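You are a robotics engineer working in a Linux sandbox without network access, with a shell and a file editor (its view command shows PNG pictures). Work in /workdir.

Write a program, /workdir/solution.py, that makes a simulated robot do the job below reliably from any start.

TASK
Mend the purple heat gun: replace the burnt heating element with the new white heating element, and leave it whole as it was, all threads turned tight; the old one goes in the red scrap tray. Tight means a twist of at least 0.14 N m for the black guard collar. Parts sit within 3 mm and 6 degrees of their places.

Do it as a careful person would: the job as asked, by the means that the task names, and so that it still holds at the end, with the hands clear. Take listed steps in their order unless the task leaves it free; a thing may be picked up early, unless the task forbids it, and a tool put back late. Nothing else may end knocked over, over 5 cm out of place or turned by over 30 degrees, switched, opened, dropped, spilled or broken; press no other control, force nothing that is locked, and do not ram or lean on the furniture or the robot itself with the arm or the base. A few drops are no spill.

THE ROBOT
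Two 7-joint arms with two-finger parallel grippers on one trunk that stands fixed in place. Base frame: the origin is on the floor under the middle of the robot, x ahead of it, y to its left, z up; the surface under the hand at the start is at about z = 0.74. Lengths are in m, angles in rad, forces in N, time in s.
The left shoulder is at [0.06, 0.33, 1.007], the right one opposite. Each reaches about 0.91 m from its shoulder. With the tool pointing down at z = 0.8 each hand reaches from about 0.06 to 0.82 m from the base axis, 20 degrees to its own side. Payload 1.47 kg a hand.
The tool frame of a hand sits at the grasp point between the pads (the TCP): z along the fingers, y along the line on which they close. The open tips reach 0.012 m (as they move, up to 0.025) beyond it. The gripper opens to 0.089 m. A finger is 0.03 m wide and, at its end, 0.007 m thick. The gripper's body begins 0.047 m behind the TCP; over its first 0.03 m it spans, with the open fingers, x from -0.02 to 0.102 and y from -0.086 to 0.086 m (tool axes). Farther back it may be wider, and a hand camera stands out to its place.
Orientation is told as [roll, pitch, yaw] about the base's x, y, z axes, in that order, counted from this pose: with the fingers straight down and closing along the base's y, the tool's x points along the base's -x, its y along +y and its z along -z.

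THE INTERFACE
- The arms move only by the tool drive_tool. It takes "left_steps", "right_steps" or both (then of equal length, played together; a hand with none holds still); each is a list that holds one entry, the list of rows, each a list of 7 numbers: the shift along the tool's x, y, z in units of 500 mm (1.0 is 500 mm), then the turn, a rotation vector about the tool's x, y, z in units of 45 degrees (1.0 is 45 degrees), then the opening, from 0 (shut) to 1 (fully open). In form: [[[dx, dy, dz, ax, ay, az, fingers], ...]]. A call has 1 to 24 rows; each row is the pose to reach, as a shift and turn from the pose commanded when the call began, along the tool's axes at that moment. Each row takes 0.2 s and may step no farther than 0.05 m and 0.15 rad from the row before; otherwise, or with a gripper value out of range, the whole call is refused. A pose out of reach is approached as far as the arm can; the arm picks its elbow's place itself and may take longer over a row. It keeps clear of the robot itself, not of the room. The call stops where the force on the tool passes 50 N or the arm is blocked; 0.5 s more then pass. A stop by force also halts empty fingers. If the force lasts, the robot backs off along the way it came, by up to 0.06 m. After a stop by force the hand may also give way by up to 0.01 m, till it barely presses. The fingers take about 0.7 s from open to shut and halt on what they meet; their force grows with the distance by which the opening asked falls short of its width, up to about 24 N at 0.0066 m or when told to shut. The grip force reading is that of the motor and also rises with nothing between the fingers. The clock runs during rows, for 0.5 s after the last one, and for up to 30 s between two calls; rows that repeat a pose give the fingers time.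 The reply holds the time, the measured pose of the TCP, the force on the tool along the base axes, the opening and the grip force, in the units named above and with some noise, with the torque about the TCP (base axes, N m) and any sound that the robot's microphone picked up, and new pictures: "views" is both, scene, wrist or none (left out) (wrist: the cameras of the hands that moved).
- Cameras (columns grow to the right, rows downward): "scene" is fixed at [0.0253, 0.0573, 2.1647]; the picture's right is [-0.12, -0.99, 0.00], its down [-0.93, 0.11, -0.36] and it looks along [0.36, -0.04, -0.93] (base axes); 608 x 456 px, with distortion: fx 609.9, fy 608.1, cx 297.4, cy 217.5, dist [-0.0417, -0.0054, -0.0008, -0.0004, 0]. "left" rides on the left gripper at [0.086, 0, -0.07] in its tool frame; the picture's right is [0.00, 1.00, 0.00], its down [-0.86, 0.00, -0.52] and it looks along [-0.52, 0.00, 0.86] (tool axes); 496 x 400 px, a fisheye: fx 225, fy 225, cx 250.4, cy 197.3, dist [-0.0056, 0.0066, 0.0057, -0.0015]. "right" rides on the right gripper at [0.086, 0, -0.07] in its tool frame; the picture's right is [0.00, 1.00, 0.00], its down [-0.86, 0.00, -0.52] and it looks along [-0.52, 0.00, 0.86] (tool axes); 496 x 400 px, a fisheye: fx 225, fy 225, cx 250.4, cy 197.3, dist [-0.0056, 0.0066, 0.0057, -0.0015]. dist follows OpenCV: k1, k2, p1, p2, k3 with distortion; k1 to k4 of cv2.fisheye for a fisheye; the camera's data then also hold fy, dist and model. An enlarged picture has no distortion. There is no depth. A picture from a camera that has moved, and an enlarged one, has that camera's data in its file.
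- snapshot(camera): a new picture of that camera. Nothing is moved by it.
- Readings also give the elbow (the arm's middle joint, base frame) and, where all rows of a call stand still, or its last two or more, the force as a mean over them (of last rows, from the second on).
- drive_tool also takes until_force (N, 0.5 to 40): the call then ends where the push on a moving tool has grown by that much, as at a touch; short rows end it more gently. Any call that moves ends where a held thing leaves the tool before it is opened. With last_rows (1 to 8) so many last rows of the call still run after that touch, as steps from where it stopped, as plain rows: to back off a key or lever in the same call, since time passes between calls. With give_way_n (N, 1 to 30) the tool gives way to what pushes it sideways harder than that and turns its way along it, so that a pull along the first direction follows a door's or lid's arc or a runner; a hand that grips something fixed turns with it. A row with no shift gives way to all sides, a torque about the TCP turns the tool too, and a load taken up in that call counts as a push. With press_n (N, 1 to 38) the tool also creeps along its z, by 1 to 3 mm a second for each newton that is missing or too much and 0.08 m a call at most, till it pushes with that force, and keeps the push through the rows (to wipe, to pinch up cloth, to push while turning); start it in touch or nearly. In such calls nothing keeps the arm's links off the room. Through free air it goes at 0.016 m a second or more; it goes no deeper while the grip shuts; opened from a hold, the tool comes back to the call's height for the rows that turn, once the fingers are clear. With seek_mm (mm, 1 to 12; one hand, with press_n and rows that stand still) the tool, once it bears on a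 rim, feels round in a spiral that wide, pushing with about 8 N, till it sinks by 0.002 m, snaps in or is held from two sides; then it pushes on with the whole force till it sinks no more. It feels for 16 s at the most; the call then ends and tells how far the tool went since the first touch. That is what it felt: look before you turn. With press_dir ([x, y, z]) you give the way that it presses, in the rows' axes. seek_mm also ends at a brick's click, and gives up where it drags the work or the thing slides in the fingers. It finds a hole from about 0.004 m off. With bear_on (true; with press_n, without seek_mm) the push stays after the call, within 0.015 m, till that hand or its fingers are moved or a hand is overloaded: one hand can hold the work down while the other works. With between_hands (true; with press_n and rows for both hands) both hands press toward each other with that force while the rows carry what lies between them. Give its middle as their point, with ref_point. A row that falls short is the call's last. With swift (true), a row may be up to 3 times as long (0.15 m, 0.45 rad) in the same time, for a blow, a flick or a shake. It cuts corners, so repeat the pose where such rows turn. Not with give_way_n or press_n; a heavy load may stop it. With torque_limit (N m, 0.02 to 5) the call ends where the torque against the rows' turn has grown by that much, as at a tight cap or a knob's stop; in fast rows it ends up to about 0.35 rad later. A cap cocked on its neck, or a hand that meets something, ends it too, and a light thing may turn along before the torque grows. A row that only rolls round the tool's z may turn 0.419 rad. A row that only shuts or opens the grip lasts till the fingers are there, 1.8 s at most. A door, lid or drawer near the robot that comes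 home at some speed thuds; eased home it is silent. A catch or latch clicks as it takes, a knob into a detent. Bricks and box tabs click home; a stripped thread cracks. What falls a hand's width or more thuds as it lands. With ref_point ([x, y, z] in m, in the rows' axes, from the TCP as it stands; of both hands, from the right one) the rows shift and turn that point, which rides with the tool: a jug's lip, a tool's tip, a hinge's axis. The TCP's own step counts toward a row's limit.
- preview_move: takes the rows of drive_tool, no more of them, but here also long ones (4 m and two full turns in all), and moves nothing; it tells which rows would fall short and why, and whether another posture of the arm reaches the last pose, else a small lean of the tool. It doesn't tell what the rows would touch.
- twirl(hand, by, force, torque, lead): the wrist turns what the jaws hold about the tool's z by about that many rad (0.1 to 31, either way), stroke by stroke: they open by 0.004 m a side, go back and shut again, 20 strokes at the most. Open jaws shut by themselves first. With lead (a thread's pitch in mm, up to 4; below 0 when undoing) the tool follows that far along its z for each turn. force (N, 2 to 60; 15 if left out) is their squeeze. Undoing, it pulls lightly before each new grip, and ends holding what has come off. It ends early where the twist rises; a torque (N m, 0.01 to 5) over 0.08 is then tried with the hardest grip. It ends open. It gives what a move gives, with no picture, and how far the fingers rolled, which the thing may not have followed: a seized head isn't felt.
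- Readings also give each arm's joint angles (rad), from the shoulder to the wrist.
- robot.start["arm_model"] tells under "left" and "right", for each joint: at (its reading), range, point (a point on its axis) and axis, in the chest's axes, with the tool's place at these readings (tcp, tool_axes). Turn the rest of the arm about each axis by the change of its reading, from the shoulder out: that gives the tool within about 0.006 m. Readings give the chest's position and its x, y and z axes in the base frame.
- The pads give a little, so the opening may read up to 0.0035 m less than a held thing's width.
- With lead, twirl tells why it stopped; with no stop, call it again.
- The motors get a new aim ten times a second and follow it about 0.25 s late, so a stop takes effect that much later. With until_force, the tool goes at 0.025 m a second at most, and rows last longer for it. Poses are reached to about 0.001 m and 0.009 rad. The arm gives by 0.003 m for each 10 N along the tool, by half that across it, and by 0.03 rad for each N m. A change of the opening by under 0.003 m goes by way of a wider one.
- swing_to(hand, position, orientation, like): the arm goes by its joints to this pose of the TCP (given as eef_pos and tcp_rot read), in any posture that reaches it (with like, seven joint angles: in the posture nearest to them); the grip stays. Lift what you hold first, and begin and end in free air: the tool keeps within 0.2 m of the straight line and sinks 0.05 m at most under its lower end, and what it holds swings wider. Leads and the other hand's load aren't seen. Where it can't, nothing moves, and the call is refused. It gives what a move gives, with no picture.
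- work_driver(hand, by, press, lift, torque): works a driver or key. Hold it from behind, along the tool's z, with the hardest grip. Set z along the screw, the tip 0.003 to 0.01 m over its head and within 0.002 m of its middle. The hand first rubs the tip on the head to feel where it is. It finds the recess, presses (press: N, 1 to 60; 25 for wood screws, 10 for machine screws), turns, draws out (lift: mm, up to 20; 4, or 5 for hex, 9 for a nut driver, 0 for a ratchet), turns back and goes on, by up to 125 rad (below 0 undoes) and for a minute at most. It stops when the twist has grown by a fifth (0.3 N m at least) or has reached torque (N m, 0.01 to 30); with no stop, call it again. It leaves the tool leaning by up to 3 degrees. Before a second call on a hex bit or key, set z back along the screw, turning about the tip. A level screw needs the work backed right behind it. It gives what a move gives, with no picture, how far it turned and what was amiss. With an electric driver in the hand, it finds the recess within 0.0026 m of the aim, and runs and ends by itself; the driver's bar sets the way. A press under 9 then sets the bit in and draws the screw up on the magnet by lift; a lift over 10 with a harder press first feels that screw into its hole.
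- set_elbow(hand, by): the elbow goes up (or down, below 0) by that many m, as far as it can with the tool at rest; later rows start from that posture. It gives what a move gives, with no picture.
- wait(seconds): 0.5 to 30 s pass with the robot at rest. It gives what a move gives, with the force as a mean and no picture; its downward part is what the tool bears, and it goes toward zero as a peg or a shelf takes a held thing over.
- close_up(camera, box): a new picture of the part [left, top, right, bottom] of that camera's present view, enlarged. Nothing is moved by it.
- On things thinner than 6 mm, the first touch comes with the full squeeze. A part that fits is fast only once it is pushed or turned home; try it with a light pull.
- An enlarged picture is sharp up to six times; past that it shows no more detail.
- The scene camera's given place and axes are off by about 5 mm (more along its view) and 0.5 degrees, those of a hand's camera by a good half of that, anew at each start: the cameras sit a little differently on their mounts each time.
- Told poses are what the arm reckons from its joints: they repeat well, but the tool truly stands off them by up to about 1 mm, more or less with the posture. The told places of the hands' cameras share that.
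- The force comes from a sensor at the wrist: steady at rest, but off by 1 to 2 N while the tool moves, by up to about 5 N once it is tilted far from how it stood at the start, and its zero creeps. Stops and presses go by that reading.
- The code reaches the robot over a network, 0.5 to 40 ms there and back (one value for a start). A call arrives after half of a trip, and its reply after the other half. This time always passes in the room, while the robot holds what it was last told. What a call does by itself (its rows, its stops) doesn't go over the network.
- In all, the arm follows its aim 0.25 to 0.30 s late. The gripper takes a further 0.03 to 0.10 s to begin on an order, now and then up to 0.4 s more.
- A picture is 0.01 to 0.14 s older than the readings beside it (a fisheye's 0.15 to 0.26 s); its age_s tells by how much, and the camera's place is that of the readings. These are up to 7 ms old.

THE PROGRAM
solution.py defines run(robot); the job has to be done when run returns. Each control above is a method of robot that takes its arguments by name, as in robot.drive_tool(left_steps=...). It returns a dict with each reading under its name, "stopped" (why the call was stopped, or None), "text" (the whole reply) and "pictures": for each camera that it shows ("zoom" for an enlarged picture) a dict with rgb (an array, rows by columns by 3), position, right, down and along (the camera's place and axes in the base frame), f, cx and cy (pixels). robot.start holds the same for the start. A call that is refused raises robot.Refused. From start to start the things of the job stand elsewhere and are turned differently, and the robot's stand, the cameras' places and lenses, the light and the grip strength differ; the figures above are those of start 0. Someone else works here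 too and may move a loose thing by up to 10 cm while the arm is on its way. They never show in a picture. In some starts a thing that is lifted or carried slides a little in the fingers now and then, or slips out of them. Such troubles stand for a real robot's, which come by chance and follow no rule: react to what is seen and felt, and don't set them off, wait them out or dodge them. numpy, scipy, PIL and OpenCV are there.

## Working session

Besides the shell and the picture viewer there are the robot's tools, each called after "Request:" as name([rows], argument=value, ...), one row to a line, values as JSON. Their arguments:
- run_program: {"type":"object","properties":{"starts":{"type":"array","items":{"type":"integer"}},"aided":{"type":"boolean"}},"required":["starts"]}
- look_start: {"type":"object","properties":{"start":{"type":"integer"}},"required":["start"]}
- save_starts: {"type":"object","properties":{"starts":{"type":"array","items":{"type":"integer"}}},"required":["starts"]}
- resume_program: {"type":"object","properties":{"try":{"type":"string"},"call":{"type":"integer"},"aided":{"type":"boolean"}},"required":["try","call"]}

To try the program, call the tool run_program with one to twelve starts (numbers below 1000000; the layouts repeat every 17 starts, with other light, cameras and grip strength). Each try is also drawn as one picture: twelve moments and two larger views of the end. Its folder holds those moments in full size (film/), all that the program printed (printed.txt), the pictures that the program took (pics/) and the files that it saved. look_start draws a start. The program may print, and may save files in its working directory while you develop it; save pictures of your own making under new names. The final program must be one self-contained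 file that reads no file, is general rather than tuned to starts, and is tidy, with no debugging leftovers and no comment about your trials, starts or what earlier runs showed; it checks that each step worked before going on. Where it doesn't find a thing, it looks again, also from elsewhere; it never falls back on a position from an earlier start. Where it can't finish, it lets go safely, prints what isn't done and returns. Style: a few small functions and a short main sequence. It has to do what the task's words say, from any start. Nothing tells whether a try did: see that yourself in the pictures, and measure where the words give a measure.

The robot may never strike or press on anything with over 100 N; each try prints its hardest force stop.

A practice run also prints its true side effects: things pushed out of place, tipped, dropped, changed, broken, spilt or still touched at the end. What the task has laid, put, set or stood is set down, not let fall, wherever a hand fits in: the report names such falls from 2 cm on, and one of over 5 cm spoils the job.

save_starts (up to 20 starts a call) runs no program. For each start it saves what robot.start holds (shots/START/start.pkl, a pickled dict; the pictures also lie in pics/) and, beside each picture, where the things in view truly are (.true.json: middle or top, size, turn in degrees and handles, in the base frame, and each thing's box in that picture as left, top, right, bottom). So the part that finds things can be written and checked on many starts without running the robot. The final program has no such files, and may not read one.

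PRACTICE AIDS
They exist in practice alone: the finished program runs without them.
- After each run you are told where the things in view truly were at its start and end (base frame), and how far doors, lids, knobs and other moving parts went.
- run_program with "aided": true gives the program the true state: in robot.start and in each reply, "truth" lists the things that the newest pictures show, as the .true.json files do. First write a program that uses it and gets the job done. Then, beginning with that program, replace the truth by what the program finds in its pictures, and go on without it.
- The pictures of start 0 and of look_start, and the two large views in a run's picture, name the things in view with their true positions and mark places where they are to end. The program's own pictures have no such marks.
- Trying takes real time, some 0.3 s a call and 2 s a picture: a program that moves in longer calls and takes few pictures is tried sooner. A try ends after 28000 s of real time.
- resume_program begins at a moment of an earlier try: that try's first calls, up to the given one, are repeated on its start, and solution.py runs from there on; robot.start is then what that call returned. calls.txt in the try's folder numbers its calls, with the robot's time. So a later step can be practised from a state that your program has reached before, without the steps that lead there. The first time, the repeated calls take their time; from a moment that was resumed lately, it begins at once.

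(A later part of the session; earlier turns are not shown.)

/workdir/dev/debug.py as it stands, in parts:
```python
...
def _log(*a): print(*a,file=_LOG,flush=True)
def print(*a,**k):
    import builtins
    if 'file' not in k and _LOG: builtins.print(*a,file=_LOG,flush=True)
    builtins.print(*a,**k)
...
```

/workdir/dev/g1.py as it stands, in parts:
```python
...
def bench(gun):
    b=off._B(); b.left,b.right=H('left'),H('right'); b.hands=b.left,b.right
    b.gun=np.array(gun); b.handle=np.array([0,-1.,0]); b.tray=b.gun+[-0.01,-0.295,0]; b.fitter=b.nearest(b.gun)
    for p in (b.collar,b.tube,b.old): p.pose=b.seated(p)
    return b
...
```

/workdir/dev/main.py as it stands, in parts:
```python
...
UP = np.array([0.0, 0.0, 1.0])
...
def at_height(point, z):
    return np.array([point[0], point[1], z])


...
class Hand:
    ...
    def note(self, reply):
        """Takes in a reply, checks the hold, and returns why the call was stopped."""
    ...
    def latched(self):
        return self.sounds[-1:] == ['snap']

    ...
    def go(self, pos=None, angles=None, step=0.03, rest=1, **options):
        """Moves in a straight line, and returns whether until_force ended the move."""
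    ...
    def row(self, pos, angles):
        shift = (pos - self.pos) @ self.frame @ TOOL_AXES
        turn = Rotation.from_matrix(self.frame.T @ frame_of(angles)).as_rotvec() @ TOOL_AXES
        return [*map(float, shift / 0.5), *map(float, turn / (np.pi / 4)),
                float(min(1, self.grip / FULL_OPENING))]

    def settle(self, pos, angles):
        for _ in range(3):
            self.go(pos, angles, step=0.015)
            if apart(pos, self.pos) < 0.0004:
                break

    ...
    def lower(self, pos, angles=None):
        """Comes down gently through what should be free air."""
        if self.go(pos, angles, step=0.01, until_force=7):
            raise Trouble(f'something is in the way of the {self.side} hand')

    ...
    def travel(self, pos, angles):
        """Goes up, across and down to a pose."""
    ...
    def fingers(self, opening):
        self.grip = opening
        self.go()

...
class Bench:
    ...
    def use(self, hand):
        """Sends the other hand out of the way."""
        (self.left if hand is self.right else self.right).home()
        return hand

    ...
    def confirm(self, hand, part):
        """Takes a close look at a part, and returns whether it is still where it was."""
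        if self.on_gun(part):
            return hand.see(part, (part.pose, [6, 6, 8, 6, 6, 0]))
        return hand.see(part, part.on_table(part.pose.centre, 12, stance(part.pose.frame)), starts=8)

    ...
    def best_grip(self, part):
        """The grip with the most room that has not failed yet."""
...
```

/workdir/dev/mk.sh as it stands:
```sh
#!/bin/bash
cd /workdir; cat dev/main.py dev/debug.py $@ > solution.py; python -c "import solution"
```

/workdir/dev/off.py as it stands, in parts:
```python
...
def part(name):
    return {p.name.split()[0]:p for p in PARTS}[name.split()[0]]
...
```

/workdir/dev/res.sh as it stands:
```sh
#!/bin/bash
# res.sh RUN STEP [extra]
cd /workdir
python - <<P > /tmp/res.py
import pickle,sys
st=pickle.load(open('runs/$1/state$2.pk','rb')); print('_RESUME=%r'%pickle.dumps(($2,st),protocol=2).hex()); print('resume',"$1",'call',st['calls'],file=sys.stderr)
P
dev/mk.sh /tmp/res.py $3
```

```bash
cd /workdir && diff dev/main_v4.py dev/main.py | head -400
```

```text
24c24,25
< CLEAR = TABLE + 0.245                   # a hand at this height carries any part over the gun
---
> CLEAR = TABLE + 0.272                   # at this height even a part that has slid clears the gun
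> REACH = 0.668                           # how far from its shoulder a hand gets at that height
354a356,363
>     def drive(self, poses, **options):
>         """Goes through poses (position, angles), and returns whether until_force ended that."""
>         rows = [self.row(*pose) for pose in poses]
>         stopped = self.note(self.robot.drive_tool(**{f'{self.side}_steps': [rows]}, **options))
>         if stopped and 'until_force' not in options:
>             raise Trouble(f'the {self.side} hand was stopped: {stopped}')
>         return bool(stopped)
> 
363,366c372,373
<             rows = [self.row(self.pos + share * shift, self.angles + share * turn)
<                     for share in np.minimum(1, np.arange(1, count + rest + 1) / count)[:24]]
<             stopped = self.note(self.robot.drive_tool(**{f'{self.side}_steps': [rows]}, **options))
<             if stopped and 'until_force' in options:
---
>             shares = np.minimum(1, np.arange(1, count + rest + 1) / count)[:24]
>             if self.drive([(self.pos + s * shift, self.angles + s * turn) for s in shares], **options):
368,369d374
<             if stopped:
<                 raise Trouble(f'the {self.side} hand was stopped: {stopped}')
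401c406
<             self.go(self.drawn_in(self.pos, 0.67, CLEAR), rest=0,
---
>             self.go(self.drawn_in(self.pos, REACH, CLEAR), rest=0,
419,426c424,430
<         self.rise()
<         turn = abs(self.unwound(angles[2], pos) - self.angles[2])
<         if turn > 1.8 or abs(self.joints[2]) > 0.7 or apart(pos, self.pos) > 0.46:
<             self.swing(pos, angles[2])
<         self.go(self.drawn_in(pos, 0.67, max(CLEAR, pos[2])), angles, step=0.04)
<         if pos[2] < CLEAR - 0.1:
<             self.go(self.drawn_in(pos, 0.69, CLEAR - 0.085), rest=0)
<         if pos[2] < CLEAR:
---
>         if apart(pos, self.pos) > 0.01 or not alike(angles, self.angles, 0.2):
>             self.rise()
>             turn = abs(self.unwound(angles[2], pos) - self.angles[2])
>             if turn > 1.8 or abs(self.joints[2]) > 0.7 or apart(pos, self.pos) > 0.46:
>                 self.swing(pos, angles[2])
>             self.go(self.drawn_in(pos, REACH, max(CLEAR, pos[2])), angles, step=0.04)
>         if np.linalg.norm(pos - self.pos) > 0.003:
454c458,459
<         """Lifts the held part off the gun, unless the gun's weight comes up with it."""
---
>         """Lifts the held part off the gun, unless the gun's weight comes up with it.
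>         An element is rocked, which frees it from its catch."""
456,461c461,469
<         for lift in (0.007, 0.015):
<             self.go(pos + lift * UP, step=0.007, rest=2)
<             if self.load > load + 3:
<                 self.go(pos, step=0.003)
<                 self.release(0.018)
<                 raise Trouble(f'the {part.name} sticks in the gun')
---
>         tilts = np.array([1, 0, -1, 0] * 4 + [0, 0]) * 0.04 * part.pinned
>         self.drive([(pos + min(k, 16) * 0.0005 * UP, self.angles + [0, tilt, 0])
>                     for k, tilt in enumerate(tilts, 1)])
>         if self.load < load + 3:
>             self.go(pos + 0.016 * UP, step=0.007, rest=2)
>         if self.load >= load + 3:
>             self.go(pos, step=0.003)
>             self.release(0.018)
>             raise Trouble(f'the {part.name} sticks in the gun')
492c500
<         An element's spin is taken to be as before where its body hides its pins."""
---
>         A held part's spin is taken to be as before where its pins don't tell it."""
498c506
<         if score < part.least:
---
>         if score < part.least * (0.8 if part is self.part else 1):
501c509,510
<         if part.pinned and part.pose and eye @ frame[:, 2] > 0.45 * np.linalg.norm(eye):
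---
>         hidden = eye @ frame[:, 2] > 0.45 * np.linalg.norm(eye)
>         if part.pose and (hidden and part.pinned or part is self.part and not span[5]):
507c516
<         """Looks how the part lies between the fingers by now."""
---
>         """Looks how far the part has slid and swung in the fingers, and returns whether it shows."""
509,513c518,524
<         spin = 35 if part.pinned else 0
<         for mesh, span in ((2.5, [8, 8, 18, 12, 12, spin]), (4.5, [18, 18, 24, 36, 36, spin])):
<             if self.see(part, (part.pose, span), mesh=mesh, starts=6):
<                 return self.take_up(part)
<         raise Trouble(f'the {part.name} does not show between the fingers')
---
>         sunk = Pose(part.pose.centre - 0.014 * UP, with_axis(self.frame, part.pose.frame[:, 2]))
>         seen = (self.see(part, (sunk, [32, 3, 28, 3, 60, 0]), (part.pose, [4, 4, 4, 4, 4, 0]),
>                          mesh=3.5, starts=8)
>                 and self.see(part, (part.pose, [4, 4, 6, 6, 6, 35 * part.pinned]), starts=4))
>         if seen:
>             self.take_up(part)
>         return seen
538,543c549,555
<         part = self.part
<         self.travel(*self.resting_pose(point + 0.04 * UP))
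<         self.measure_hold()
<         pos, angles = self.resting_pose(point + 0.02 * UP)
<         (self.lower if alike(angles, self.angles, 0.8) else self.travel)(pos, angles)
<         if not self.touch(0.036):
---
>         part, depth = self.part, 0.08
>         self.travel(*self.resting_pose(point + 0.065 * UP))
>         seen = self.measure_hold()
>         if seen:
>             (pos, angles), depth = self.resting_pose(point + 0.02 * UP), 0.036
>             (self.lower if alike(angles, self.angles, 0.8) else self.travel)(pos, angles)
>         if not self.touch(depth):
549a562,584
>         part.lost = not seen
> 
>     def rub(self):
>         """Rubs the held part round a small spiral under a light push, and returns whether it sank."""
>         start, angles = self.pos, self.angles
>         spiral = [start + 0.001 * s * heading(14 * s) for s in np.sqrt(np.arange(1, 25) / 24)]
>         for points in np.split(np.array(spiral), 4):
>             self.drive([(at_height(point, self.pos[2]), angles) for point in points],
>                        press_n=3, press_dir=(-UP @ self.frame @ TOOL_AXES).tolist())
>             if self.pos[2] < start[2] - 0.0015:
>                 return True
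>         return False
> 
>     def sink(self, z):
>         """Feels its way down to a height, and returns whether it got there."""
>         slack = 0.006 if self.part.pinned else 0.002
>         for _ in range(4):
>             self.touch(self.pos[2] - z + 0.004, 3.5)
>             if self.pos[2] < z + slack or self.part.pinned and self.latched():
>                 return True
>             if not self.rub():
>                 break
>         return False
552c587
<         """Lowers the held part by its entry depth to its seat. Where it lands on an edge, it is
---
>         """Lowers the held part by its entry depth to its seat. Where it stays on an edge, it is
554,558c589,593
<         ticks = np.arange(-3, 4) * 0.0007
<         offsets = sorted((np.array([x, y, 0]) for x in ticks for y in ticks), key=np.linalg.norm)
<         slack = 0.006 if self.part.pinned else 0.002
<         for count in (9, 25):
<             self.measure_hold()
---
>         aims = [radius * heading(2 * np.pi * k / count)
>                 for radius, count in ((0, 1), (0.0012, 6), (0.0023, 8)) for k in range(count)]
>         for count in (7, 15):
>             if not self.measure_hold():
>                 break
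560,564c595,598
<             self.settle(pos + (entry + 0.003) * UP, angles)
<             left = offsets[:count]
<             while left:
<                 self.touch(self.pos[2] - pos[2] + 0.004, 3.5)
<                 if self.pos[2] < pos[2] + slack or self.part.pinned and self.latched():
---
>             z = pos[2] + entry + 0.003
>             for aim in aims[:count]:
>                 self.settle(at_height(pos + aim, z), angles)
>                 if self.sink(pos[2]):
566,569c600,601
<                 left = [o for o in left[1:] if apart(pos + o, self.pos) > 0.0003]
<                 self.go(self.pos + 0.0025 * UP, rest=0)
<                 if left:
<                     self.go(at_height(pos + left[0], self.pos[2]), angles)
---
>                 z = self.pos[2] + 0.003
>                 self.go(at_height(self.pos, z), rest=0)
600c632
<             Part('tube', TUBE_EDGES, 0.0325, 0.066, SOCKET_TOP + 0.029),
---
>             Part('tube', TUBE_EDGES, 0.0325, 0.066, SOCKET_TOP + 0.029, least=1.0),
626a659,661
>     def along_gun(self):
>         return [self.gun + along * self.handle for along in np.arange(0, 0.13, 0.02)]
> 
656c691
<                  if apart(rim, hand.shoulder) < 0.67]
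---
>                  if apart(rim, hand.shoulder) < REACH]
675c710
<     def over_gun(self):
---
>     def over_gun(self, z=CLEAR):
677c712
<         hand.travel(at_height(self.gun, CLEAR), [0, 0, hand.yaw_at(self.gun)])
---
>         hand.travel(at_height(self.gun, z), [0, 0, hand.yaw_at(self.gun)])
682c717
<         hand = self.over_gun()
---
>         hand = self.over_gun(CLEAR - 0.035)
711c746
<                 spot = hand.drawn_in(tile, 0.61, CLEAR + 0.04)
---
>                 spot = hand.drawn_in(tile, 0.61, CLEAR + 0.013)
725c760,761
<             fresh = all(apart(pose.centre, spot) > 0.025 for spot in tried + self.others(part))
---
>             taken = tried + self.others(part) + self.along_gun()
>             fresh = all(apart(pose.centre, spot) > 0.028 for spot in taken)
749,750c785
<         posts += [(*(self.gun + along * self.handle)[:2], 0.035, SOCKET_TOP)
<                   for along in (0.04, 0.08, 0.12)]
---
>         posts += [(*point[:2], 0.035, SOCKET_TOP) for point in self.along_gun()]
818c853
<         hand.settle(at_height(self.gun, min(hand.pos[2], CLEAR - 0.025)), angles)
---
>         hand.settle(at_height(self.gun, min(hand.pos[2], SOCKET_TOP + 0.09)), angles)
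926c961
<     hand.travel(at_height(bench.gun + 0.015 * heading(yaw), CLEAR - 0.025), [0, UNDER, yaw])
---
>     hand.travel(at_height(bench.gun + 0.015 * heading(yaw), SOCKET_TOP + 0.1), [0, UNDER, yaw])
932c967,968
<     hand.go(hand.pose_for(goal)[0] + 0.03 * UP)
---
>     hand.measure_hold()
>     hand.lower(hand.pose_for(goal)[0] + 0.03 * UP)
963a1000,1002
>     if not bench.fitter.latched():
>         take_off(bench, collar)
>         refit_tube(bench)
965a1005
>     before = hand.pos[2]
966a1007
>     gap = THREAD - (before - hand.pos[2])
968,970c1009,1011
<     bench.sight(bench.tube)
<     seen = hand.see(collar, (bench.seated(collar), [1, 1, 9, 0, 0, 0]))
<     if 'twist' not in stopped or seen and collar.pose.centre[2] > bench.gun[2] - 0.0265:
---
>     if bench.sight(bench.tube).see(collar, (bench.seated(collar), [1, 1, 9, 0, 0, 0])):
>         gap = collar.pose.centre[2] - collar.seat
>     if 'twist' not in stopped or gap > 0.003:
971a1013,1014
>     if not hand.latched():
>         raise Trouble('the element has come loose')
976c1019
<     for _ in range(5):
---
>     for _ in range(6):
```

```bash
cd /workdir && cat dev/off.py | head -60; ls runs/026_start10/*.pkl | head -50; python dev/off.py 3 500 runs/026_start10/014_white.pkl runs/026_start10/030_white.pkl runs/026_start10/041_white.pkl runs/026_start10/039_white.pkl runs/026_start10/036_white.pkl runs/026_start10/023_burnt.pkl
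```

```text
import sys,pickle,glob,time
sys.path.insert(0,'/workdir/dev')
import numpy as np, cv2
np.set_printoptions(suppress=True,precision=3,linewidth=170)
import main as M
from main import *
def load(f):
    p=pickle.load(open(f,'rb')); p['file']=f; return p
def true(p,key):
    T=[x for x in p['truth'] if x['name'].startswith(key) and 'centre' in x]
    return T[0] if T else None
def part(name):
    return {p.name.split()[0]:p for p in PARTS}[name.split()[0]]
class _B(Bench):
    def __init__(s):
        H=M.Hand; M.Hand=lambda *a:None; Bench.__init__(s,None); M.Hand=H
_b=_B(); PARTS=[*_b.parts,_b.socket]
def _old(name):
    return {'white':Part('white element',ELEMENT_EDGES,0.15,0.026,0.061,0,0),'burnt':Part('burnt element',ELEMENT_EDGES,0.15,0.026,0.061,0,0),
     'tube':Part('tube',TUBE_EDGES,0.15,0,0,0,0),'collar':Part('collar',COLLAR_EDGES,0.35,0,0,0,0),'socket':Part('socket',SOCKET_EDGES,0.15,0,0,0,0)}[name.split()[0]]
def draw(p,edges,poses,text='',size=500):
    k=size/max(p['rgb'].shape[:2]); im=cv2.resize(p['rgb'],None,fx=k,fy=k,interpolation=cv2.INTER_CUBIC)
    for pose,col in zip(poses,[(0,255,0),(255,0,0),(0,128,255),(255,255,0)]*9):
        px,_,sh=drawn(p,edges,pose[0][None],pose[1][None])
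        for (u,v),s in zip(px[0],sh[0]):
            if s: cv2.circle(im,(int((u+.5)*k*8),int((v+.5)*k*8)),8,col,-1,cv2.LINE_AA,3)
    out=np.zeros((size,size,3),np.uint8); out[:im.shape[0],:im.shape[1]]=im[:size,:size]
    cv2.putText(out,text,(3,14),0,0.45,(255,255,0),1); return out
def mont(ims,cols,out='/workdir/dev/m0.png'):
    ims=ims+[ims[0]*0]*(-len(ims)%cols)
    cv2.imwrite(out,np.vstack([np.hstack(ims[i:i+cols]) for i in range(0,len(ims),cols)])[...,::-1])
if __name__=='__main__':
    cols,size,*fs=sys.argv[1:]
    ims=[]
    for f in fs:
        p=load(f); ims.append(draw(p,p['edges'],[p['out'][0][1]],'%s %.2f %s'%(f[5:-4],p['out'][0][0],p['who'][:24]),int(size)))
    mont(ims,int(cols))
runs/026_start10/001_tube.pkl
runs/026_start10/002_tube.pkl
runs/026_start10/003_tube.pkl
runs/026_start10/004_tube.pkl
runs/026_start10/005_tube.pkl
runs/026_start10/006_tube.pkl
runs/026_start10/007_tube.pkl
runs/026_start10/008_tube.pkl
runs/026_start10/009_tube.pkl
runs/026_start10/010_tube.pkl
runs/026_start10/011_white.pkl
runs/026_start10/012_white.pkl
runs/026_start10/013_white.pkl
runs/026_start10/014_white.pkl
runs/026_start10/015_white.pkl
runs/026_start10/016_tube.pkl
runs/026_start10/017_collar.pkl
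runs/026_start10/018_collar.pkl
runs/026_start10/019_tube.pkl
runs/026_start10/020_tube.pkl
runs/026_start10/021_tube.pkl
runs/026_start10/022_burnt.pkl
runs/026_start10/023_burnt.pkl
runs/026_start10/024_burnt.pkl
runs/026_start10/025_burnt.pkl
runs/026_start10/026_white.pkl
runs/026_start10/027_white.pkl
runs/026_start10/028_white.pkl
runs/026_start10/029_white.pkl
runs/026_start10/030_white.pkl
runs/026_start10/031_white.pkl
runs/026_start10/032_white.pkl
runs/026_start10/033_white.pkl
runs/026_start10/034_white.pkl
runs/026_start10/035_white.pkl
runs/026_start10/036_white.pkl
runs/026_start10/037_white.pkl
runs/026_start10/038_socket.pkl
runs/026_start10/039_white.pkl
runs/026_start10/040_white.pkl
runs/026_start10/041_white.pkl
runs/026_start10/042_white.pkl
runs/026_start10/043_white.pkl
runs/026_start10/044_white.pkl
runs/026_start10/045_white.pkl
runs/026_start10/046_white.pkl
runs/026_start10/047_white.pkl
runs/026_start10/048_socket.pkl
runs/026_start10/049_white.pkl
runs/026_start10/050_white.pkl
```

View /workdir/dev/m0.png

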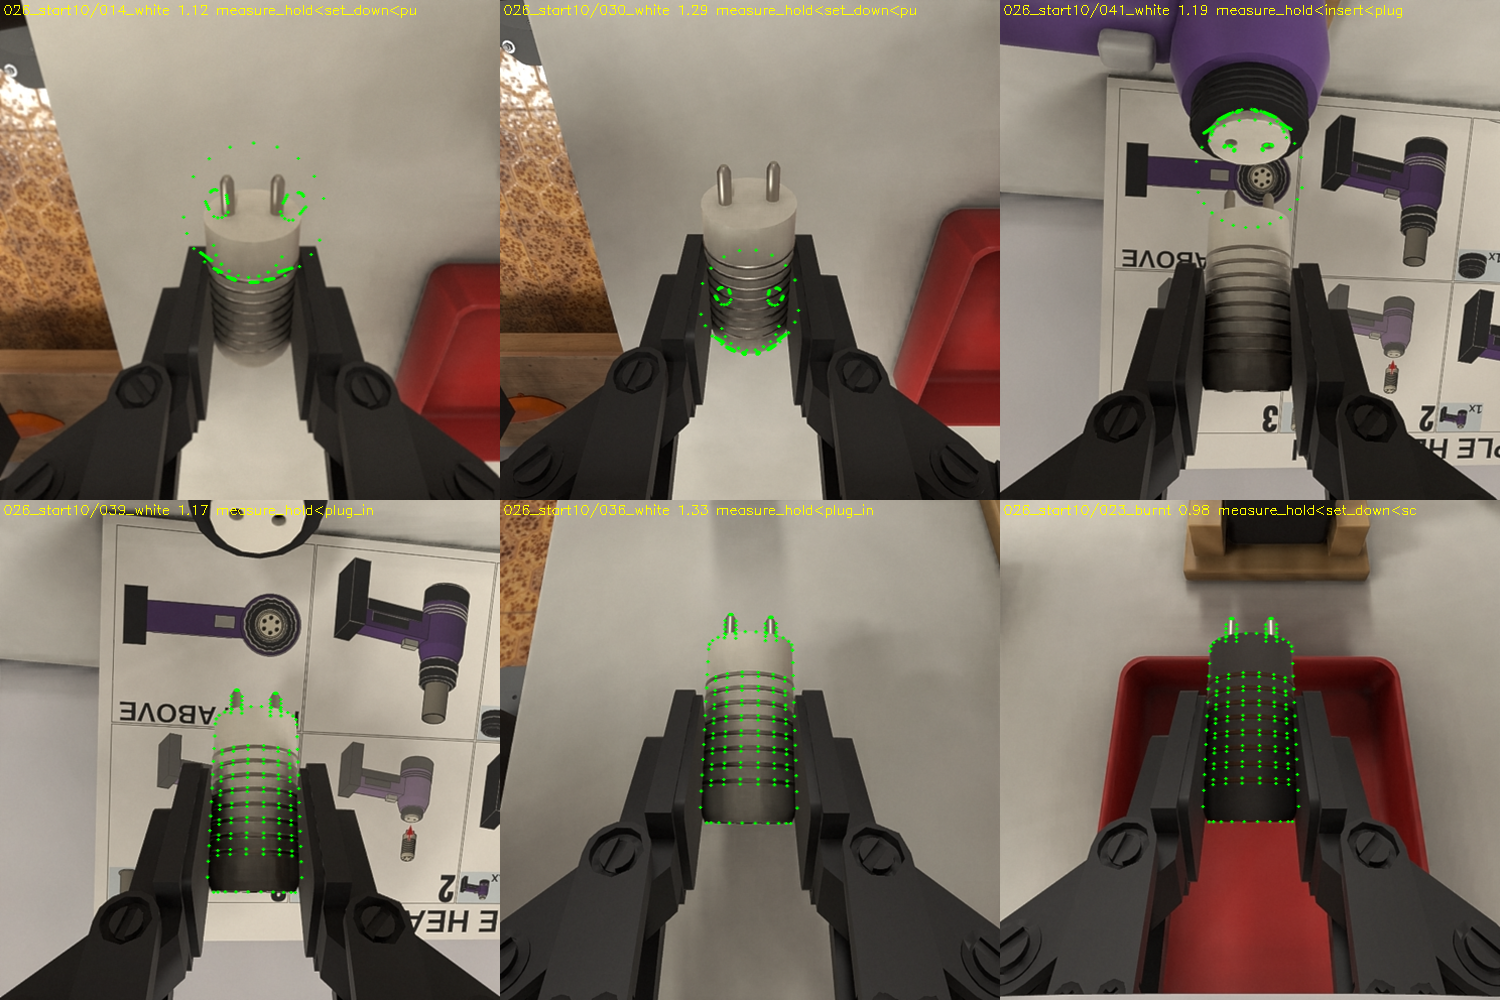

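```bash
cd /workdir && sed -n '/== step 4/,$p' runs/026_start23/log.txt | cut -c1-220 | head -40; echo; sed -n '/== step 4/,$p' runs/026_start12/log.txt | cut -c1-220 | head -60
```

```text
== step 4 put the burnt element in the tray call 134 t 312.1
   travel r [ 0.535 -0.031  0.965] [ 0.   -0.61  0.  ] 4s [ 0.1  0.1  0.6  2.2 -0.8  0.6 -1.9] pick<fetch<scrap
025 t318 r burnt  1.24 [0.544, -0.0324, 0.8896] d[-1.1 -1.3  0.1] [-0.1 -0.6  0. ] err [-1.  -1.4  0.6] tilt 0 yaw -89.0 | 1s confirm<pick<fetch<scrap
   >> 324.8 right ['heard: snap'] drive<fingers<grasp<pick<fetch<scrap
   grasp r burnt element [0.5341, -0.0324, 0.9155] [ 0.01 -0.61 -0.  ] open 0.0261 load 0.6 room -0.0234 clutter 820
TROUBLE ('the burnt element sticks in the gun',) draw_off<pick<fetch<scrap call 146
Trouble: the burnt element sticks in the gun
== step 4 put the burnt element in the tray call 149 t 336.1
   travel r [ 0.535 -0.033  0.967] [ 0.   -0.61  0.  ] 2s [ 0.1  0.   0.5  2.2 -0.8  0.5 -1.9] pick<fetch<scrap
026 t340 r burnt  1.23 [0.5446, -0.0326, 0.89] d[ 0.   0.7 -0.8] [0.5 0.3 0. ] err [-0.4 -1.6 -0. ] tilt 0 yaw -90.0 | 1s confirm<pick<fetch<scrap
   grasp r burnt element [0.5347, -0.0325, 0.9159] [-0.   -0.61  0.  ] open 0.0261 load 0.9 room -0.0238 clutter 820
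TROUBLE ('the burnt element sticks in the gun',) draw_off<pick<fetch<scrap call 158
Trouble: the burnt element sticks in the gun
== step 4 put the burnt element in the tray call 161 t 356.5
   travel r [ 0.535 -0.033  0.967] [ 0.   -0.61  0.  ] 3s [ 0.1  0.   0.5  2.2 -0.8  0.5 -1.9] pick<fetch<scrap
027 t360 r burnt  1.27 [0.5442, -0.0319, 0.8901] d[-0.8  1.  -0.8] [ 0.1 -0.2  0. ] err [-0.8 -0.9  0.1] tilt 0 yaw -90.0 | 1s confirm<pick<fetch<scrap
   >> 365.3 right ['heard: pop'] drive<fingers<grasp<pick<fetch<scrap
   grasp r burnt element [0.5343, -0.0319, 0.916] [ 0.   -0.61 -0.  ] open 0.0261 load 0.6 room -0.0231 clutter 820
   >> 369.5 right ['heard: snap'] drive<draw_off<pick<fetch<scrap
TROUBLE ('the burnt element sticks in the gun',) draw_off<pick<fetch<scrap call 170
Trouble: the burnt element sticks in the gun
== step 4 put the burnt element in the tray call 173 t 376.6
   travel r [ 0.534 -0.031  0.967] [ 0.   -0.61  0.  ] 3s [ 0.1  0.   0.5  2.2 -0.8  0.5 -1.9] pick<fetch<scrap
028 t380 r burnt  1.26 [0.5436, -0.0321, 0.8898] d[-0.3 -1.2 -1.6] [0.1 0.7 0. ] err [-0.4 -1.1 -0.2] tilt 0 yaw -90.0 | 1s confirm<pick<fetch<scrap
   >> 385.5 right ['heard: pop'] drive<fingers<grasp<pick<fetch<scrap
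   grasp r burnt element [0.5338, -0.0321, 0.9157] [ 0.01 -0.61 -0.01] open 0.0261 load 0.9 room -0.0230 clutter 820
   >> 389.7 right ['heard: snap'] drive<draw_off<pick<fetch<scrap
TROUBLE ('the burnt element sticks in the gun',) draw_off<pick<fetch<scrap call 182
Trouble: the burnt element sticks in the gun
== step 4 put the burnt element in the tray call 185 t 396.8
   travel r [ 0.534 -0.032  0.967] [ 0.   -0.61  0.  ] 3s [ 0.1  0.   0.5  2.2 -0.8  0.5 -1.9] pick<fetch<scrap
029 t400 r burnt  1.24 [0.5437, -0.0321, 0.8897] d[-0.1  0.3 -1.4] [0.3 0.6 0. ] err [-0.3 -1.1 -0.3] tilt 0 yaw -90.0 | 1s confirm<pick<fetch<scrap
   >> 407.6 right ['heard: pop'] drive<fingers<grasp<pick<fetch<scrap
   grasp r burnt element [0.5339, -0.032, 0.9157] [ 0.   -0.61  0.01] open 0.0261 load 1.4 room -0.0229 clutter 820
   >> 411.7 right ['heard: snap'] drive<draw_off<pick<fetch<scrap
TROUBLE ('the burnt element sticks in the gun',) draw_off<pick<fetch<scrap call 196
Trouble: the burnt element sticks in the gun
== step 4 put the burnt element in the tray call 199 t 418.6
   travel r [ 0.534 -0.032  0.968] [ 0.   -0.61  0.  ] 2s [ 0.2  0.   0.5  2.2 -0.8  0.6 -1.9] pick<fetch<scrap
030 t422 r burnt  1.23 [0.5437, -0.0323, 0.8901] d[ 0.2  0.1 -1.6] [-0.   0.3  0. ] err [-0.3 -1.3  0.1] tilt 0 yaw -90.0 | 1s confirm<pick<fetch<scrap

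== step 4 put the burnt element in the tray call 131 t 303.8
   travel r [ 0.534 -0.03   0.965] [ 0.   -0.61  0.  ] 4s [ 0.1  0.1  0.6  2.2 -0.8  0.5 -1.9] pick<fetch<scrap
026 t310 r burnt  1.04 [0.5423, -0.0305, 0.8896] d[-1.6 -0.6  0.1] [ 0.1 -0.2  0. ] err [-1.7 -0.5 -0.4] tilt 0 yaw -89.0 | 1s confirm<pick<fetch<scrap
   grasp r burnt element [0.5325, -0.0306, 0.9155] [ 0.   -0.61 -0.  ] open 0.0259 load -0.5 room -0.0229 clutter 760
   >> 321.0 right ['heard: pop'] drive<draw_off<pick<fetch<scrap
   travel r [ 0.537 -0.458  1.012] [ 0.    0.96 -1.57] 8s [-0.6  0.4  0.   1.5  0.7  1.8 -2.3] look_for_tray<scrap
   patch is_red 0.0 None
   patch is_red 0.0065 [ 0.533 -0.293  0.76 ]
   travel r [ 0.533 -0.432  1.012] [ 0.    0.96 -1.57] 1s [-0.6  0.4  0.   1.6  0.8  1.8 -2.3] look_for_tray<scrap
   patch is_red 0.0 None
   patch is_red 0.0034 [ 0.536 -0.277  0.76 ]
   travel r [ 0.536 -0.303  0.832] [ 0.    0.96 -1.57] 10s [-0.5  0.5  0.2  2.   0.9  1.2 -2.4] set_down<scrap
027 t341 r burnt  0.73 [0.5354, -0.2772, 0.8193] d[-1.3  0.4 10.9] [ 0.6 -0.5  0.1] err [-1.6  0.8 -0.7] tilt 89 yaw -180.0 | 3s measure_hold<set_down<scrap
028 t341 r burnt  0.82 [0.5353, -0.2774, 0.8198] d[-0.2 -0.2  0.5] [-0.4 -0.1  6.2] err [-1.7  0.6 -0.2] tilt 89 yaw -180.0 | 1s measure_hold<set_down<scrap
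   touch True r [0.5379, -0.3037, 0.7895] open 0.0256 set_down<scrap
029 t354 r burnt  0.51 [0.5365, -0.2768, 0.7573] d[-0.   0.2  2.3] [ 89.9  -5.  -61.3] err [-1.5 -0.8 -9.7] tilt 114 yaw -179.0 | 3s confirm<scrap
   travel r [ 0.536 -0.416  1.012] [ 0.    0.96 -1.57] 9s [-0.6  0.4  0.1  1.7  0.8  1.7 -2.2] look_for_tray<scrap
   patch is_red 0.0 None
   patch is_red 0.0128 [ 0.533 -0.321  0.76 ]
   travel r [ 0.533 -0.46   1.012] [ 0.    0.96 -1.57] 1s [-0.7  0.4  0.1  1.5  0.7  1.8 -2.3] look_for_tray<scrap
   patch is_red 0.0 None
   patch is_red 0.0148 [ 0.534 -0.321  0.76 ]
TROUBLE ('the burnt element is not in the tray',) lose<scrap call 169
Trouble: the burnt element is not in the tray
   travel r [ 0.537 -0.277  1.025] [ 0.    0.   -0.49] 4s [-0.2  0.   0.3  1.9 -0.   1.3 -2.5] search<recover
030 t368 r burnt  0.49 [0.5379, -0.2808, 0.7589] d[ 1.3 -3.8  3.9] [86.3 -5.  -0. ] err [-0.1 -4.8 -8.1] tilt 114 yaw -179.0 | 4s spy<search<recover
031 t368 r burnt  0.47 [0.5395, -0.2805, 0.7511] d[ 1.6  0.4 -3.9] [85.9 -5.   0. ] err [  1.5  -4.5 -15.9] tilt 114 yaw -179.0 | 3s spy<search<recover
032 t368 r burnt  0.22 [0.4958, -0.2566, 0.7695] d[ 2.  -0.1 14.5] [180. -90.   0.] err [-42.2  19.4   2.5] tilt 114 yaw -179.0 | 3s spy<search<recover
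   travel r [ 0.604 -0.36   1.025] [ 0.    0.   -0.66] 12s [-0.3  0.2  0.2  1.6 -0.1  1.3 -2.5] search<recover
033 t380 r burnt  0.70 [0.5361, -0.2965, 0.7765] d[-67.8  63.5  21.5] [180. -90.   0.] err [ -1.9 -20.5   9.5] tilt 114 yaw -179.0 | 4s spy<search<recover
034 t380 r burnt  0.60 [0.5356, -0.2953, 0.7735] d[-0.5  1.2 18.5] [180. -90.   0.] err [ -2.4 -19.3   6.5] tilt 114 yaw -179.0 | 3s spy<search<recover
035 t380 r burnt  0.57 [0.5357, -0.2772, 0.751] d[ -0.4 -14.9  -4. ] [89.4 -5.   0. ] err [ -2.3  -1.2 -16. ] tilt 114 yaw -179.0 | 3s spy<search<recover
   travel r [ 0.604 -0.12   1.025] [ 0.    0.   -0.23] 13s [ 0.   0.4  0.4  1.4 -0.2  1.4 -2.4] search<recover
036 t393 r burnt  0.51 [0.5403, -0.0686, 0.7755] d[-63.6  51.4  20.5] [180. -90.   0.] err [  2.3 207.4   8.5] tilt 114 yaw -179.0 | 4s spy<search<recover
037 t393 r burnt  0.26 [0.544, 0.0005, 0.7686] d[ 1.3 -0.5 13.6] [180. -90.   0.] err [  6.  276.5   1.6] tilt 114 yaw -179.0 | 3s spy<search<recover
038 t393 r burnt  0.24 [0.6527, -0.0562, 0.7539] d[-1.3 12.7 -1.1] [-0.8 -4.9  0. ] err [114.7 219.8 -13.1] tilt 114 yaw -179.0 | 3s spy<search<recover
   travel r [ 0.384 -0.36   1.025] [ 0.    0.   -0.69] 14s [-0.2 -0.5  0.1  2.4  0.1  1.3 -2.6] search<recover
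039 t407 r burnt  0.24 [0.2727, -0.2396, 0.7695] d[-111.2  120.4   14.5] [180. -90.   0.] err [-265.3   36.4    2.5] tilt 114 yaw -179.0 | 4s spy<search<recover
   travel r [ 0.384 -0.12   1.025] [ 0.    0.   -0.02] 6s [ 0.1 -0.3  0.5  2.2  0.2  1.3 -2.7] search<recover
040 t413 r burnt  0.52 [0.2622, -0.1046, 0.7685] d[-121.7   15.4   13.5] [180. -90.   0.] err [-275.8  171.4    1.5] tilt 114 yaw -179.0 | 4s spy<search<recover
041 t413 r burnt  0.36 [0.2629, -0.1039, 0.7688] d[ 0.7  0.7 13.8] [180. -90.   0.] err [-275.1  172.1    1.8] tilt 114 yaw -179.0 | 4s spy<search<recover
   travel l [0.604 0.12  1.025] [0.   0.   0.23] 277s [ 0.2  0.4  0.2  1.4 -0.1  1.4 -2.5] search<recover
042 t427 l burnt  0.46 [0.6982, 0.0286, 0.776] d[ 94.3 -91.4  21. ] [180. -90.   0.] err [160.2 304.6   9. ] tilt 114 yaw -179.0 | 4s spy<search<recover
043 t427 l burnt  0.44 [0.6998, 0.0281, 0.7685] d[ 1.6 -0.5 13.5] [180. -90.   0.] err [161.8 304.1   1.5] tilt 114 yaw -179.0 | 3s spy<search<recover
044 t427 l burnt  0.36 [0.7448, 0.173, 0.7763] d[ 5.9  3.7 21.3] [180. -90.   0.] err [206.8 449.    9.3] tilt 114 yaw -179.0 | 3s spy<search<recover
   travel l [0.384 0.12  1.025] [0.   0.   0.02] 13s [ 0.3 -0.3  0.3  2.2  0.1  1.3 -2.6] search<recover
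045 t440 l burnt  0.47 [0.2582, 0.1048, 0.7685] d[-125.6  -15.2   13.5] [180. -90.   0.] err [-279.8  380.8    1.5] tilt 114 yaw -179.0 | 5s spy<search<recover
046 t440 l burnt  0.32 [0.2592, 0.1048, 0.7685] d[ 1.   0.  13.5] [180. -90.   0.] err [-278.8  380.8    1.5] tilt 114 yaw -179.0 | 4s spy<search<recover
   travel l [0.604 0.36  1.025] [0.   0.   0.66] 11s [-0.   0.2 -0.   1.6  0.   1.3 -2.6] search<recover
047 t451 l burnt  0.46 [0.7079, 0.273, 0.7764] d[104.  -87.   21.4] [180. -90.   0.] err [169.9 549.    9.4] tilt 114 yaw -179.0 | 5s spy<search<recover
048 t451 l burnt  0.31 [0.7087, 0.2735, 0.7748] d[ 0.9  0.5 19.8] [180. -90.   0.] err [170.7 549.5   7.8] tilt 114 yaw -179.0 | 3s spy<search<recover
049 t451 l burnt  0.28 [0.7168, 0.2387, 0.7528] d[ 6.8 -4.3 -2.2] [-11.3   4.4   0. ] err [178.8 514.7 -14.2] tilt 114 yaw -179.0 | 3s spy<search<recover
   travel l [0.384 0.36  1.025] [0.   0.   0.69] 14s [-0.1 -0.5 -0.   2.4 -0.   1.3 -2.5] search<recover
050 t465 l burnt  0.23 [0.2725, 0.2345, 0.7759] d[-111.4 -125.5   20.9] [180. -90.   0.] err [-265.5  510.5    8.9] tilt 114 yaw -179.0 | 4s spy<search<recover
   travel r [ 0.537 -0.277  1.025] [ 0.    0.   -2.49] 50s [-0.2  0.   0.4  1.9 -0.   1.3 -0.5] search<recover
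051 t474 r burnt  0.55 [0.5818, -0.2624, 0.7685] d[45.2 14.6 13.5] [180. -90.   0.] err [43.8 13.6  1.5] tilt 114 yaw -179.0 | 4s spy<search<recover
052 t474 r burnt  0.35 [0.582, -0.262, 0.7685] d[ 0.2  0.4 13.5] [180. -90.   0.] err [44.  14.   1.5] tilt 114 yaw -179.0 | 3s spy<search<recover
053 t474 r burnt  0.41 [0.5354, -0.2833, 0.7553] d[-1.  -0.8  0.3] [94.2 -5.  -0. ] err [ -2.6  -7.3 -11.7] tilt 114 yaw -179.0 | 3s spy<search<recover
   travel r [ 0.604 -0.36   1.025] [ 0.    0.   -2.66] 12s [-0.3  0.2  0.3  1.6 -0.1  1.3 -0.5] search<recover
054 t486 r burnt  0.37 [0.5349, -0.2795, 0.7554] d[-69.   80.5   0.4] [99. -5.  0.] err [ -3.1  -3.5 -11.6] tilt 114 yaw -179.0 | 4s spy<search<recover
```

```bash
cd /workdir && ls dev; ls runs/026_start23; sed -n '135,160p' runs/026_start23/calls.txt | cut -c1-400
```

```text
a.png
aided.py
aided2.py
cal.pkl
debug.py
e1.py
e2.py
e3.py
e4.py
e5.py
g1.py
g2.py
k2.py
kin.py
lib0.py
m0.png
m1.png
m1.py
m2.png
main.py
main_v1.py
main_v2.py
main_v3.py
main_v4.py
main_v5.py
mk.sh
mont.py
off.py
pecks.py
pm.py
re1.py
res.sh
s1.py
s2.py
s3.py
s4.py
s5.py
t1.py
t2.py
t3.py
t4.py
t5.py
t6.py
tv.py
util.py
vis.py
x_pull.py
x_pull2.py
x_sp.py
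x_tq.py
001_tube.pkl
002_tube.pkl
003_tube.pkl
004_tube.pkl
005_tube.pkl
006_tube.pkl
007_tube.pkl
008_tube.pkl
009_tube.pkl
010_tube.pkl
011_tube.pkl
012_tube.pkl
013_tube.pkl
014_white.pkl
015_white.pkl
016_white.pkl
017_white.pkl
018_white.pkl
019_tube.pkl
020_collar.pkl
021_collar.pkl
022_tube.pkl
023_tube.pkl
024_tube.pkl
025_burnt.pkl
026_burnt.pkl
027_burnt.pkl
028_burnt.pkl
029_burnt.pkl
030_burnt.pkl
calls.txt
film
film.png
log.txt
pics
printed.txt
solution.py
state1.pk
state2.pk
state3.pk
state4.pk
135 313.2 s drive_tool
136 315.2 s drive_tool
137 317.7 s drive_tool
138 317.8 s close_up
139 319.5 s drive_tool
140 320.4 s drive_tool
141 321.4 s drive_tool
142 323.7 s drive_tool
143 324.8 s drive_tool
144 329.0 s drive_tool
145 330.3 s drive_tool
146 331.5 s drive_tool
147 332.6 s drive_tool
148 334.4 s drive_tool
149 336.1 s drive_tool
150 337.3 s drive_tool
151 339.8 s drive_tool
152 339.8 s close_up
153 341.5 s drive_tool
154 343.9 s drive_tool
155 345.0 s drive_tool
156 349.2 s drive_tool
157 350.5 s drive_tool
158 351.9 s drive_tool
159 353.0 s drive_tool
160 354.7 s drive_tool
```

```bash
cd /workdir && cat dev/x_pull2.py; ls runs; cat runs/023*/printed.txt | cut -c1-260 | head -60; grep -h "heard\|grasp r burnt" runs/026_start23/log.txt | head -5 | cut -c1-200
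```

```text
def scrap(bench, part):
    _, hand, pos, angles = bench.best_grip(part)
    bench.use(hand).fingers(1.4*part.width); hand.travel(pos+0.05*UP,angles); bench.confirm(hand,part)
    _, hand, p0, a0 = bench.best_grip(part); r=hand.robot
    hand.settle(p0+0.04*UP,a0); load=hand.load; hand.lower(p0)
    hand.sounds.append('snap'); rng=np.random.default_rng(1)
    def rows(L,**o): return hand.note(r.drive_tool(right_steps=[[hand.row(p,a) for p,a in L]],**o))
    def s0(p,a): rows([(p+0.007*UP,a)]*3)
    def s1(p,a):
        rows([(p,a)]*4,give_way_n=1); p,a=hand.pos,hand.angles; rows([(p+k*0.002*UP,a) for k in (1,2,3,4,4,4)],give_way_n=1)
    def s2(p,a): rows([(p+[0.0015*np.sin(k*np.pi/2),0,0.0005*k],a) for k in range(1,17)]+[(p+0.008*UP,a)]*2)
    def s3(p,a): rows([(p+[0,0,0.0005*k],a+[0,0.04*np.sin(k*np.pi/2),0]) for k in range(1,17)]+[(p+0.008*UP,a)]*2)
    def s4(p,a): rows([(p+[0.002,0,0.001],a)]*2+[(p+[0.002,0,0.004],a),(p+[0.001,0,0.007],a)]+[(p+0.007*UP,a)]*2)
    def s5(p,a): rows([(p+[0,0,0.0005*k],a+[0,0,0.06*np.sin(k*np.pi/2)]) for k in range(1,17)]+[(p+0.008*UP,a)]*2)
    res={}
    for trial in range(12):
        for s in (s0,s1,s2,s3,s4,s5):
            try:
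                off=np.r_[rng.uniform(-1,1,2)*0.001,0]
                hand.grip=0.04; hand.go(); hand.go(p0+off,a0); was=hand.latched(); n=len(hand.sounds); hand.fingers(0); c=hand.sounds[n:]; n=len(hand.sounds)
                f=hand.reply['right_contact_force']; tq=hand.reply['right_torque']; p,a=hand.pos.copy(),hand.angles.copy()
                s(p,a); stuck=hand.load>load+3
                _log('T',s.__name__,'latched',was,'close',c,f,tq,'pull',hand.sounds[n:],'load %.1f'%(hand.load-load),'dz %.1f'%((hand.pos-p)[2]*1000),'STUCK'*bool(stuck))
                if was: res.setdefault(s.__name__,[]).append(int(stuck))
                hand.go(p+0.002*UP,a,step=0.003)
                for k in range(6):
                    hand.go(at_height(p+np.r_[rng.uniform(-1,1,2)*0.0007*(k>0),0],p[2]+0.001),a); hand.go(hand.pos-0.005*UP,step=0.002,rest=0,until_force=8)
                    if hand.latched(): break
            except Trouble as e: _log(e)
        hand.grip=0.04; hand.go(); hand.go(p0+0.05*UP,a0); bench.confirm(hand,part); _, hand, p0, a0 = bench.best_grip(part); hand.settle(p0+0.04*UP,a0); hand.lower(p0)
    print(res)
    raise SystemExit
002_start0
003_start0
004_start0
005_start0
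006_start0
007_start0
008_start11
008_start3
008_start7
009_start11
009_start3
009_start7
010_start7
011_start7
012_start7
013_start7
014_start7
015_start3
015_start7
016_start20
016_start28
017_start20
017_start28
018_start28
019_start28
020_start28
021_start23
021_start26
021_start30
021_start33
022_start23
022_start33
022_start34
022_start35
022_start36
022_start38
022_start39
022_start41
023_start38
024_start33
025_start33
026_start10
026_start12
026_start14
026_start15
026_start23
026_start33
026_start35
026_start8
TROUBLE ('the right hand does not reach [ 0.484 -0.078  0.916]',) scrap call 727
{'s0': [1, 0, 0, 0, 0, 1, 0, 0, 0, 0, 0, 0], 's1': [0, 1, 0, 1, 0, 1, 0, 0, 0, 1, 0, 1], 's2': [0, 1, 0, 1, 0, 0, 0, 1, 0, 0], 's3': [0, 0, 0, 0, 0, 0, 0, 0, 0, 0, 0, 0], 's4': [1, 0, 0, 1, 0, 0, 0, 0, 0, 0, 0], 's5': [0, 1, 0, 0, 0, 0, 0, 1, 0, 1, 1, 0]}
   >> 279.6 right ['heard: pop'] drive<draw_off<pick<take_off
   >> 324.8 right ['heard: snap'] drive<fingers<grasp<pick<fetch<scrap
   grasp r burnt element [0.5341, -0.0324, 0.9155] [ 0.01 -0.61 -0.  ] open 0.0261 load 0.6 room -0.0234 clutter 820
   grasp r burnt element [0.5347, -0.0325, 0.9159] [-0.   -0.61  0.  ] open 0.0261 load 0.9 room -0.0238 clutter 820
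   >> 365.3 right ['heard: pop'] drive<fingers<grasp<pick<fetch<scrap
```

```bash
cd /workdir && for d in runs/017* runs/021* runs/022* runs/026*; do echo "$d: $(sed -n '/== step 3/,/== step 5/p' $d/log.txt | grep -o "heard: [a-z, ]*'\] [a-z_<]*\|sticks in the gun',\|grasp r burnt" | sed "s/heard: //; s/'\] drive//; s/'\] /</; s/<pick.*//; s/ in the gun',//; s/grasp r burnt/G/" | tr '\n' ' ' | cut -c1-300)"; done
```

```text
runs/017_start20: pop<rise<travel<look_for_tray<scrap 
runs/017_start28: pop<rise<travel<look_for_tray<scrap 
runs/021_start23: 
runs/021_start26: pop<grasp G 
runs/021_start30: pop<fingers<grasp G 
runs/021_start33: pop<grasp G 
runs/022_start23: G pop<draw_off 
runs/022_start33: G pop<draw_off 
runs/022_start34: G pop<draw_off 
runs/022_start35: G pop<draw_off 
runs/022_start36: G pop<draw_off 
runs/022_start38: pop<fingers<grasp G snap<draw_off sticks pop<fingers<grasp G snap<draw_off sticks pop<fingers<grasp G snap<draw_off sticks G pop<draw_off 
runs/022_start39: pop<fingers<grasp G 
runs/022_start41: G sticks G pop<draw_off 
runs/026_start10: G pop<draw_off 
runs/026_start12: G pop<draw_off G G G G 
runs/026_start14: G pop<draw_off 
runs/026_start15: G pop<draw_off 
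runs/026_start23: pop<draw_off snap<fingers<grasp G sticks G sticks pop<fingers<grasp G snap<draw_off sticks pop<fingers<grasp G snap<draw_off sticks pop<fingers<grasp G snap<draw_off sticks pop<fingers<grasp G snap<draw_off sticks 
runs/026_start33: G pop<draw_off 
runs/026_start35: G pop<draw_off 
runs/026_start8: G pop<draw_off 
```

```bash
cd /workdir && cat > dev/x_pull3.py <<'P'

def scrap(bench, part):
    _, hand, pos, angles = bench.best_grip(part)
    bench.use(hand).fingers(1.4*part.width); hand.travel(pos+0.05*UP,angles); bench.confirm(hand,part)
    _, hand, p0, a0 = bench.best_grip(part); r=hand.robot
    hand.settle(p0+0.04*UP,a0); load=hand.load; hand.lower(p0)
    rng=np.random.default_rng(1)
    def rows(L,**o): return hand.note(r.drive_tool(right_steps=[[hand.row(p,a) for p,a in L]],**o))
    def sy(p,a,A): rows([(p+[0,0.0015*A*s,0],a) for s in (1,1,-1,-1,0,0,0)])
    def sx(p,a,A): rows([(p+[0.0015*A*s,0,0],a) for s in (1,1,-1,-1,0,0,0)])
    def sr(p,a,A): rows([(p,a+[0.02*A*s,0,0]) for s in (1,1,-1,-1,0,0,0)])
    def sp(p,a,A): rows([(p,a+[0,0.025*A*s,0]) for s in (1,1,-1,-1,0,0,0)])
    res={}; t0=_time.time()
    for trial in range(6):
        for s in (sy,sr,sx,sp):
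            try:
                off=np.r_[rng.uniform(-1,1,2)*0.0007,0]
                hand.grip=0.04; hand.go(); hand.go(p0+off,a0); hand.fingers(0)
                for k in range(6):
                    if hand.latched(): break
                    hand.go(hand.pos-0.004*UP,step=0.002,rest=0,until_force=6)
                p,a=hand.pos.copy(),hand.angles.copy(); was=hand.latched()
                rows([(p+min(k,4)*0.001*UP,a) for k in range(1,7)]); A=0; l=[round(hand.load-load,1)]
                while hand.latched() and A<3:
                    A+=1; s(p+0.004*UP,a,A); l.append(round(hand.load-load,1))
                _log('T',s.__name__,'latched',was,'A',A,'STUCK'*hand.latched(),l,hand.reply['right_contact_force'],hand.reply['right_grip_force'])
                if was: res.setdefault(s.__name__,[]).append(9 if hand.latched() else A)
                hand.go(p+0.002*UP,a,step=0.003)
                for k in range(6):
                    hand.go(at_height(p+np.r_[rng.uniform(-1,1,2)*0.0007*(k>0),0],p[2]+0.001),a); hand.go(hand.pos-0.005*UP,step=0.002,rest=0,until_force=8)
                    if hand.latched(): break
            except Trouble as e: _log(e)
        hand.grip=0.04; hand.go(); hand.go(p0+0.05*UP,a0); bench.confirm(hand,part); _, hand, p0, a0 = bench.best_grip(part); hand.settle(p0+0.04*UP,a0); hand.lower(p0)
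    print(res)
    raise SystemExit
P
dev/res.sh 026_start23 4 dev/x_pull3.py
```

```text
resume 026_start23 call 134
```

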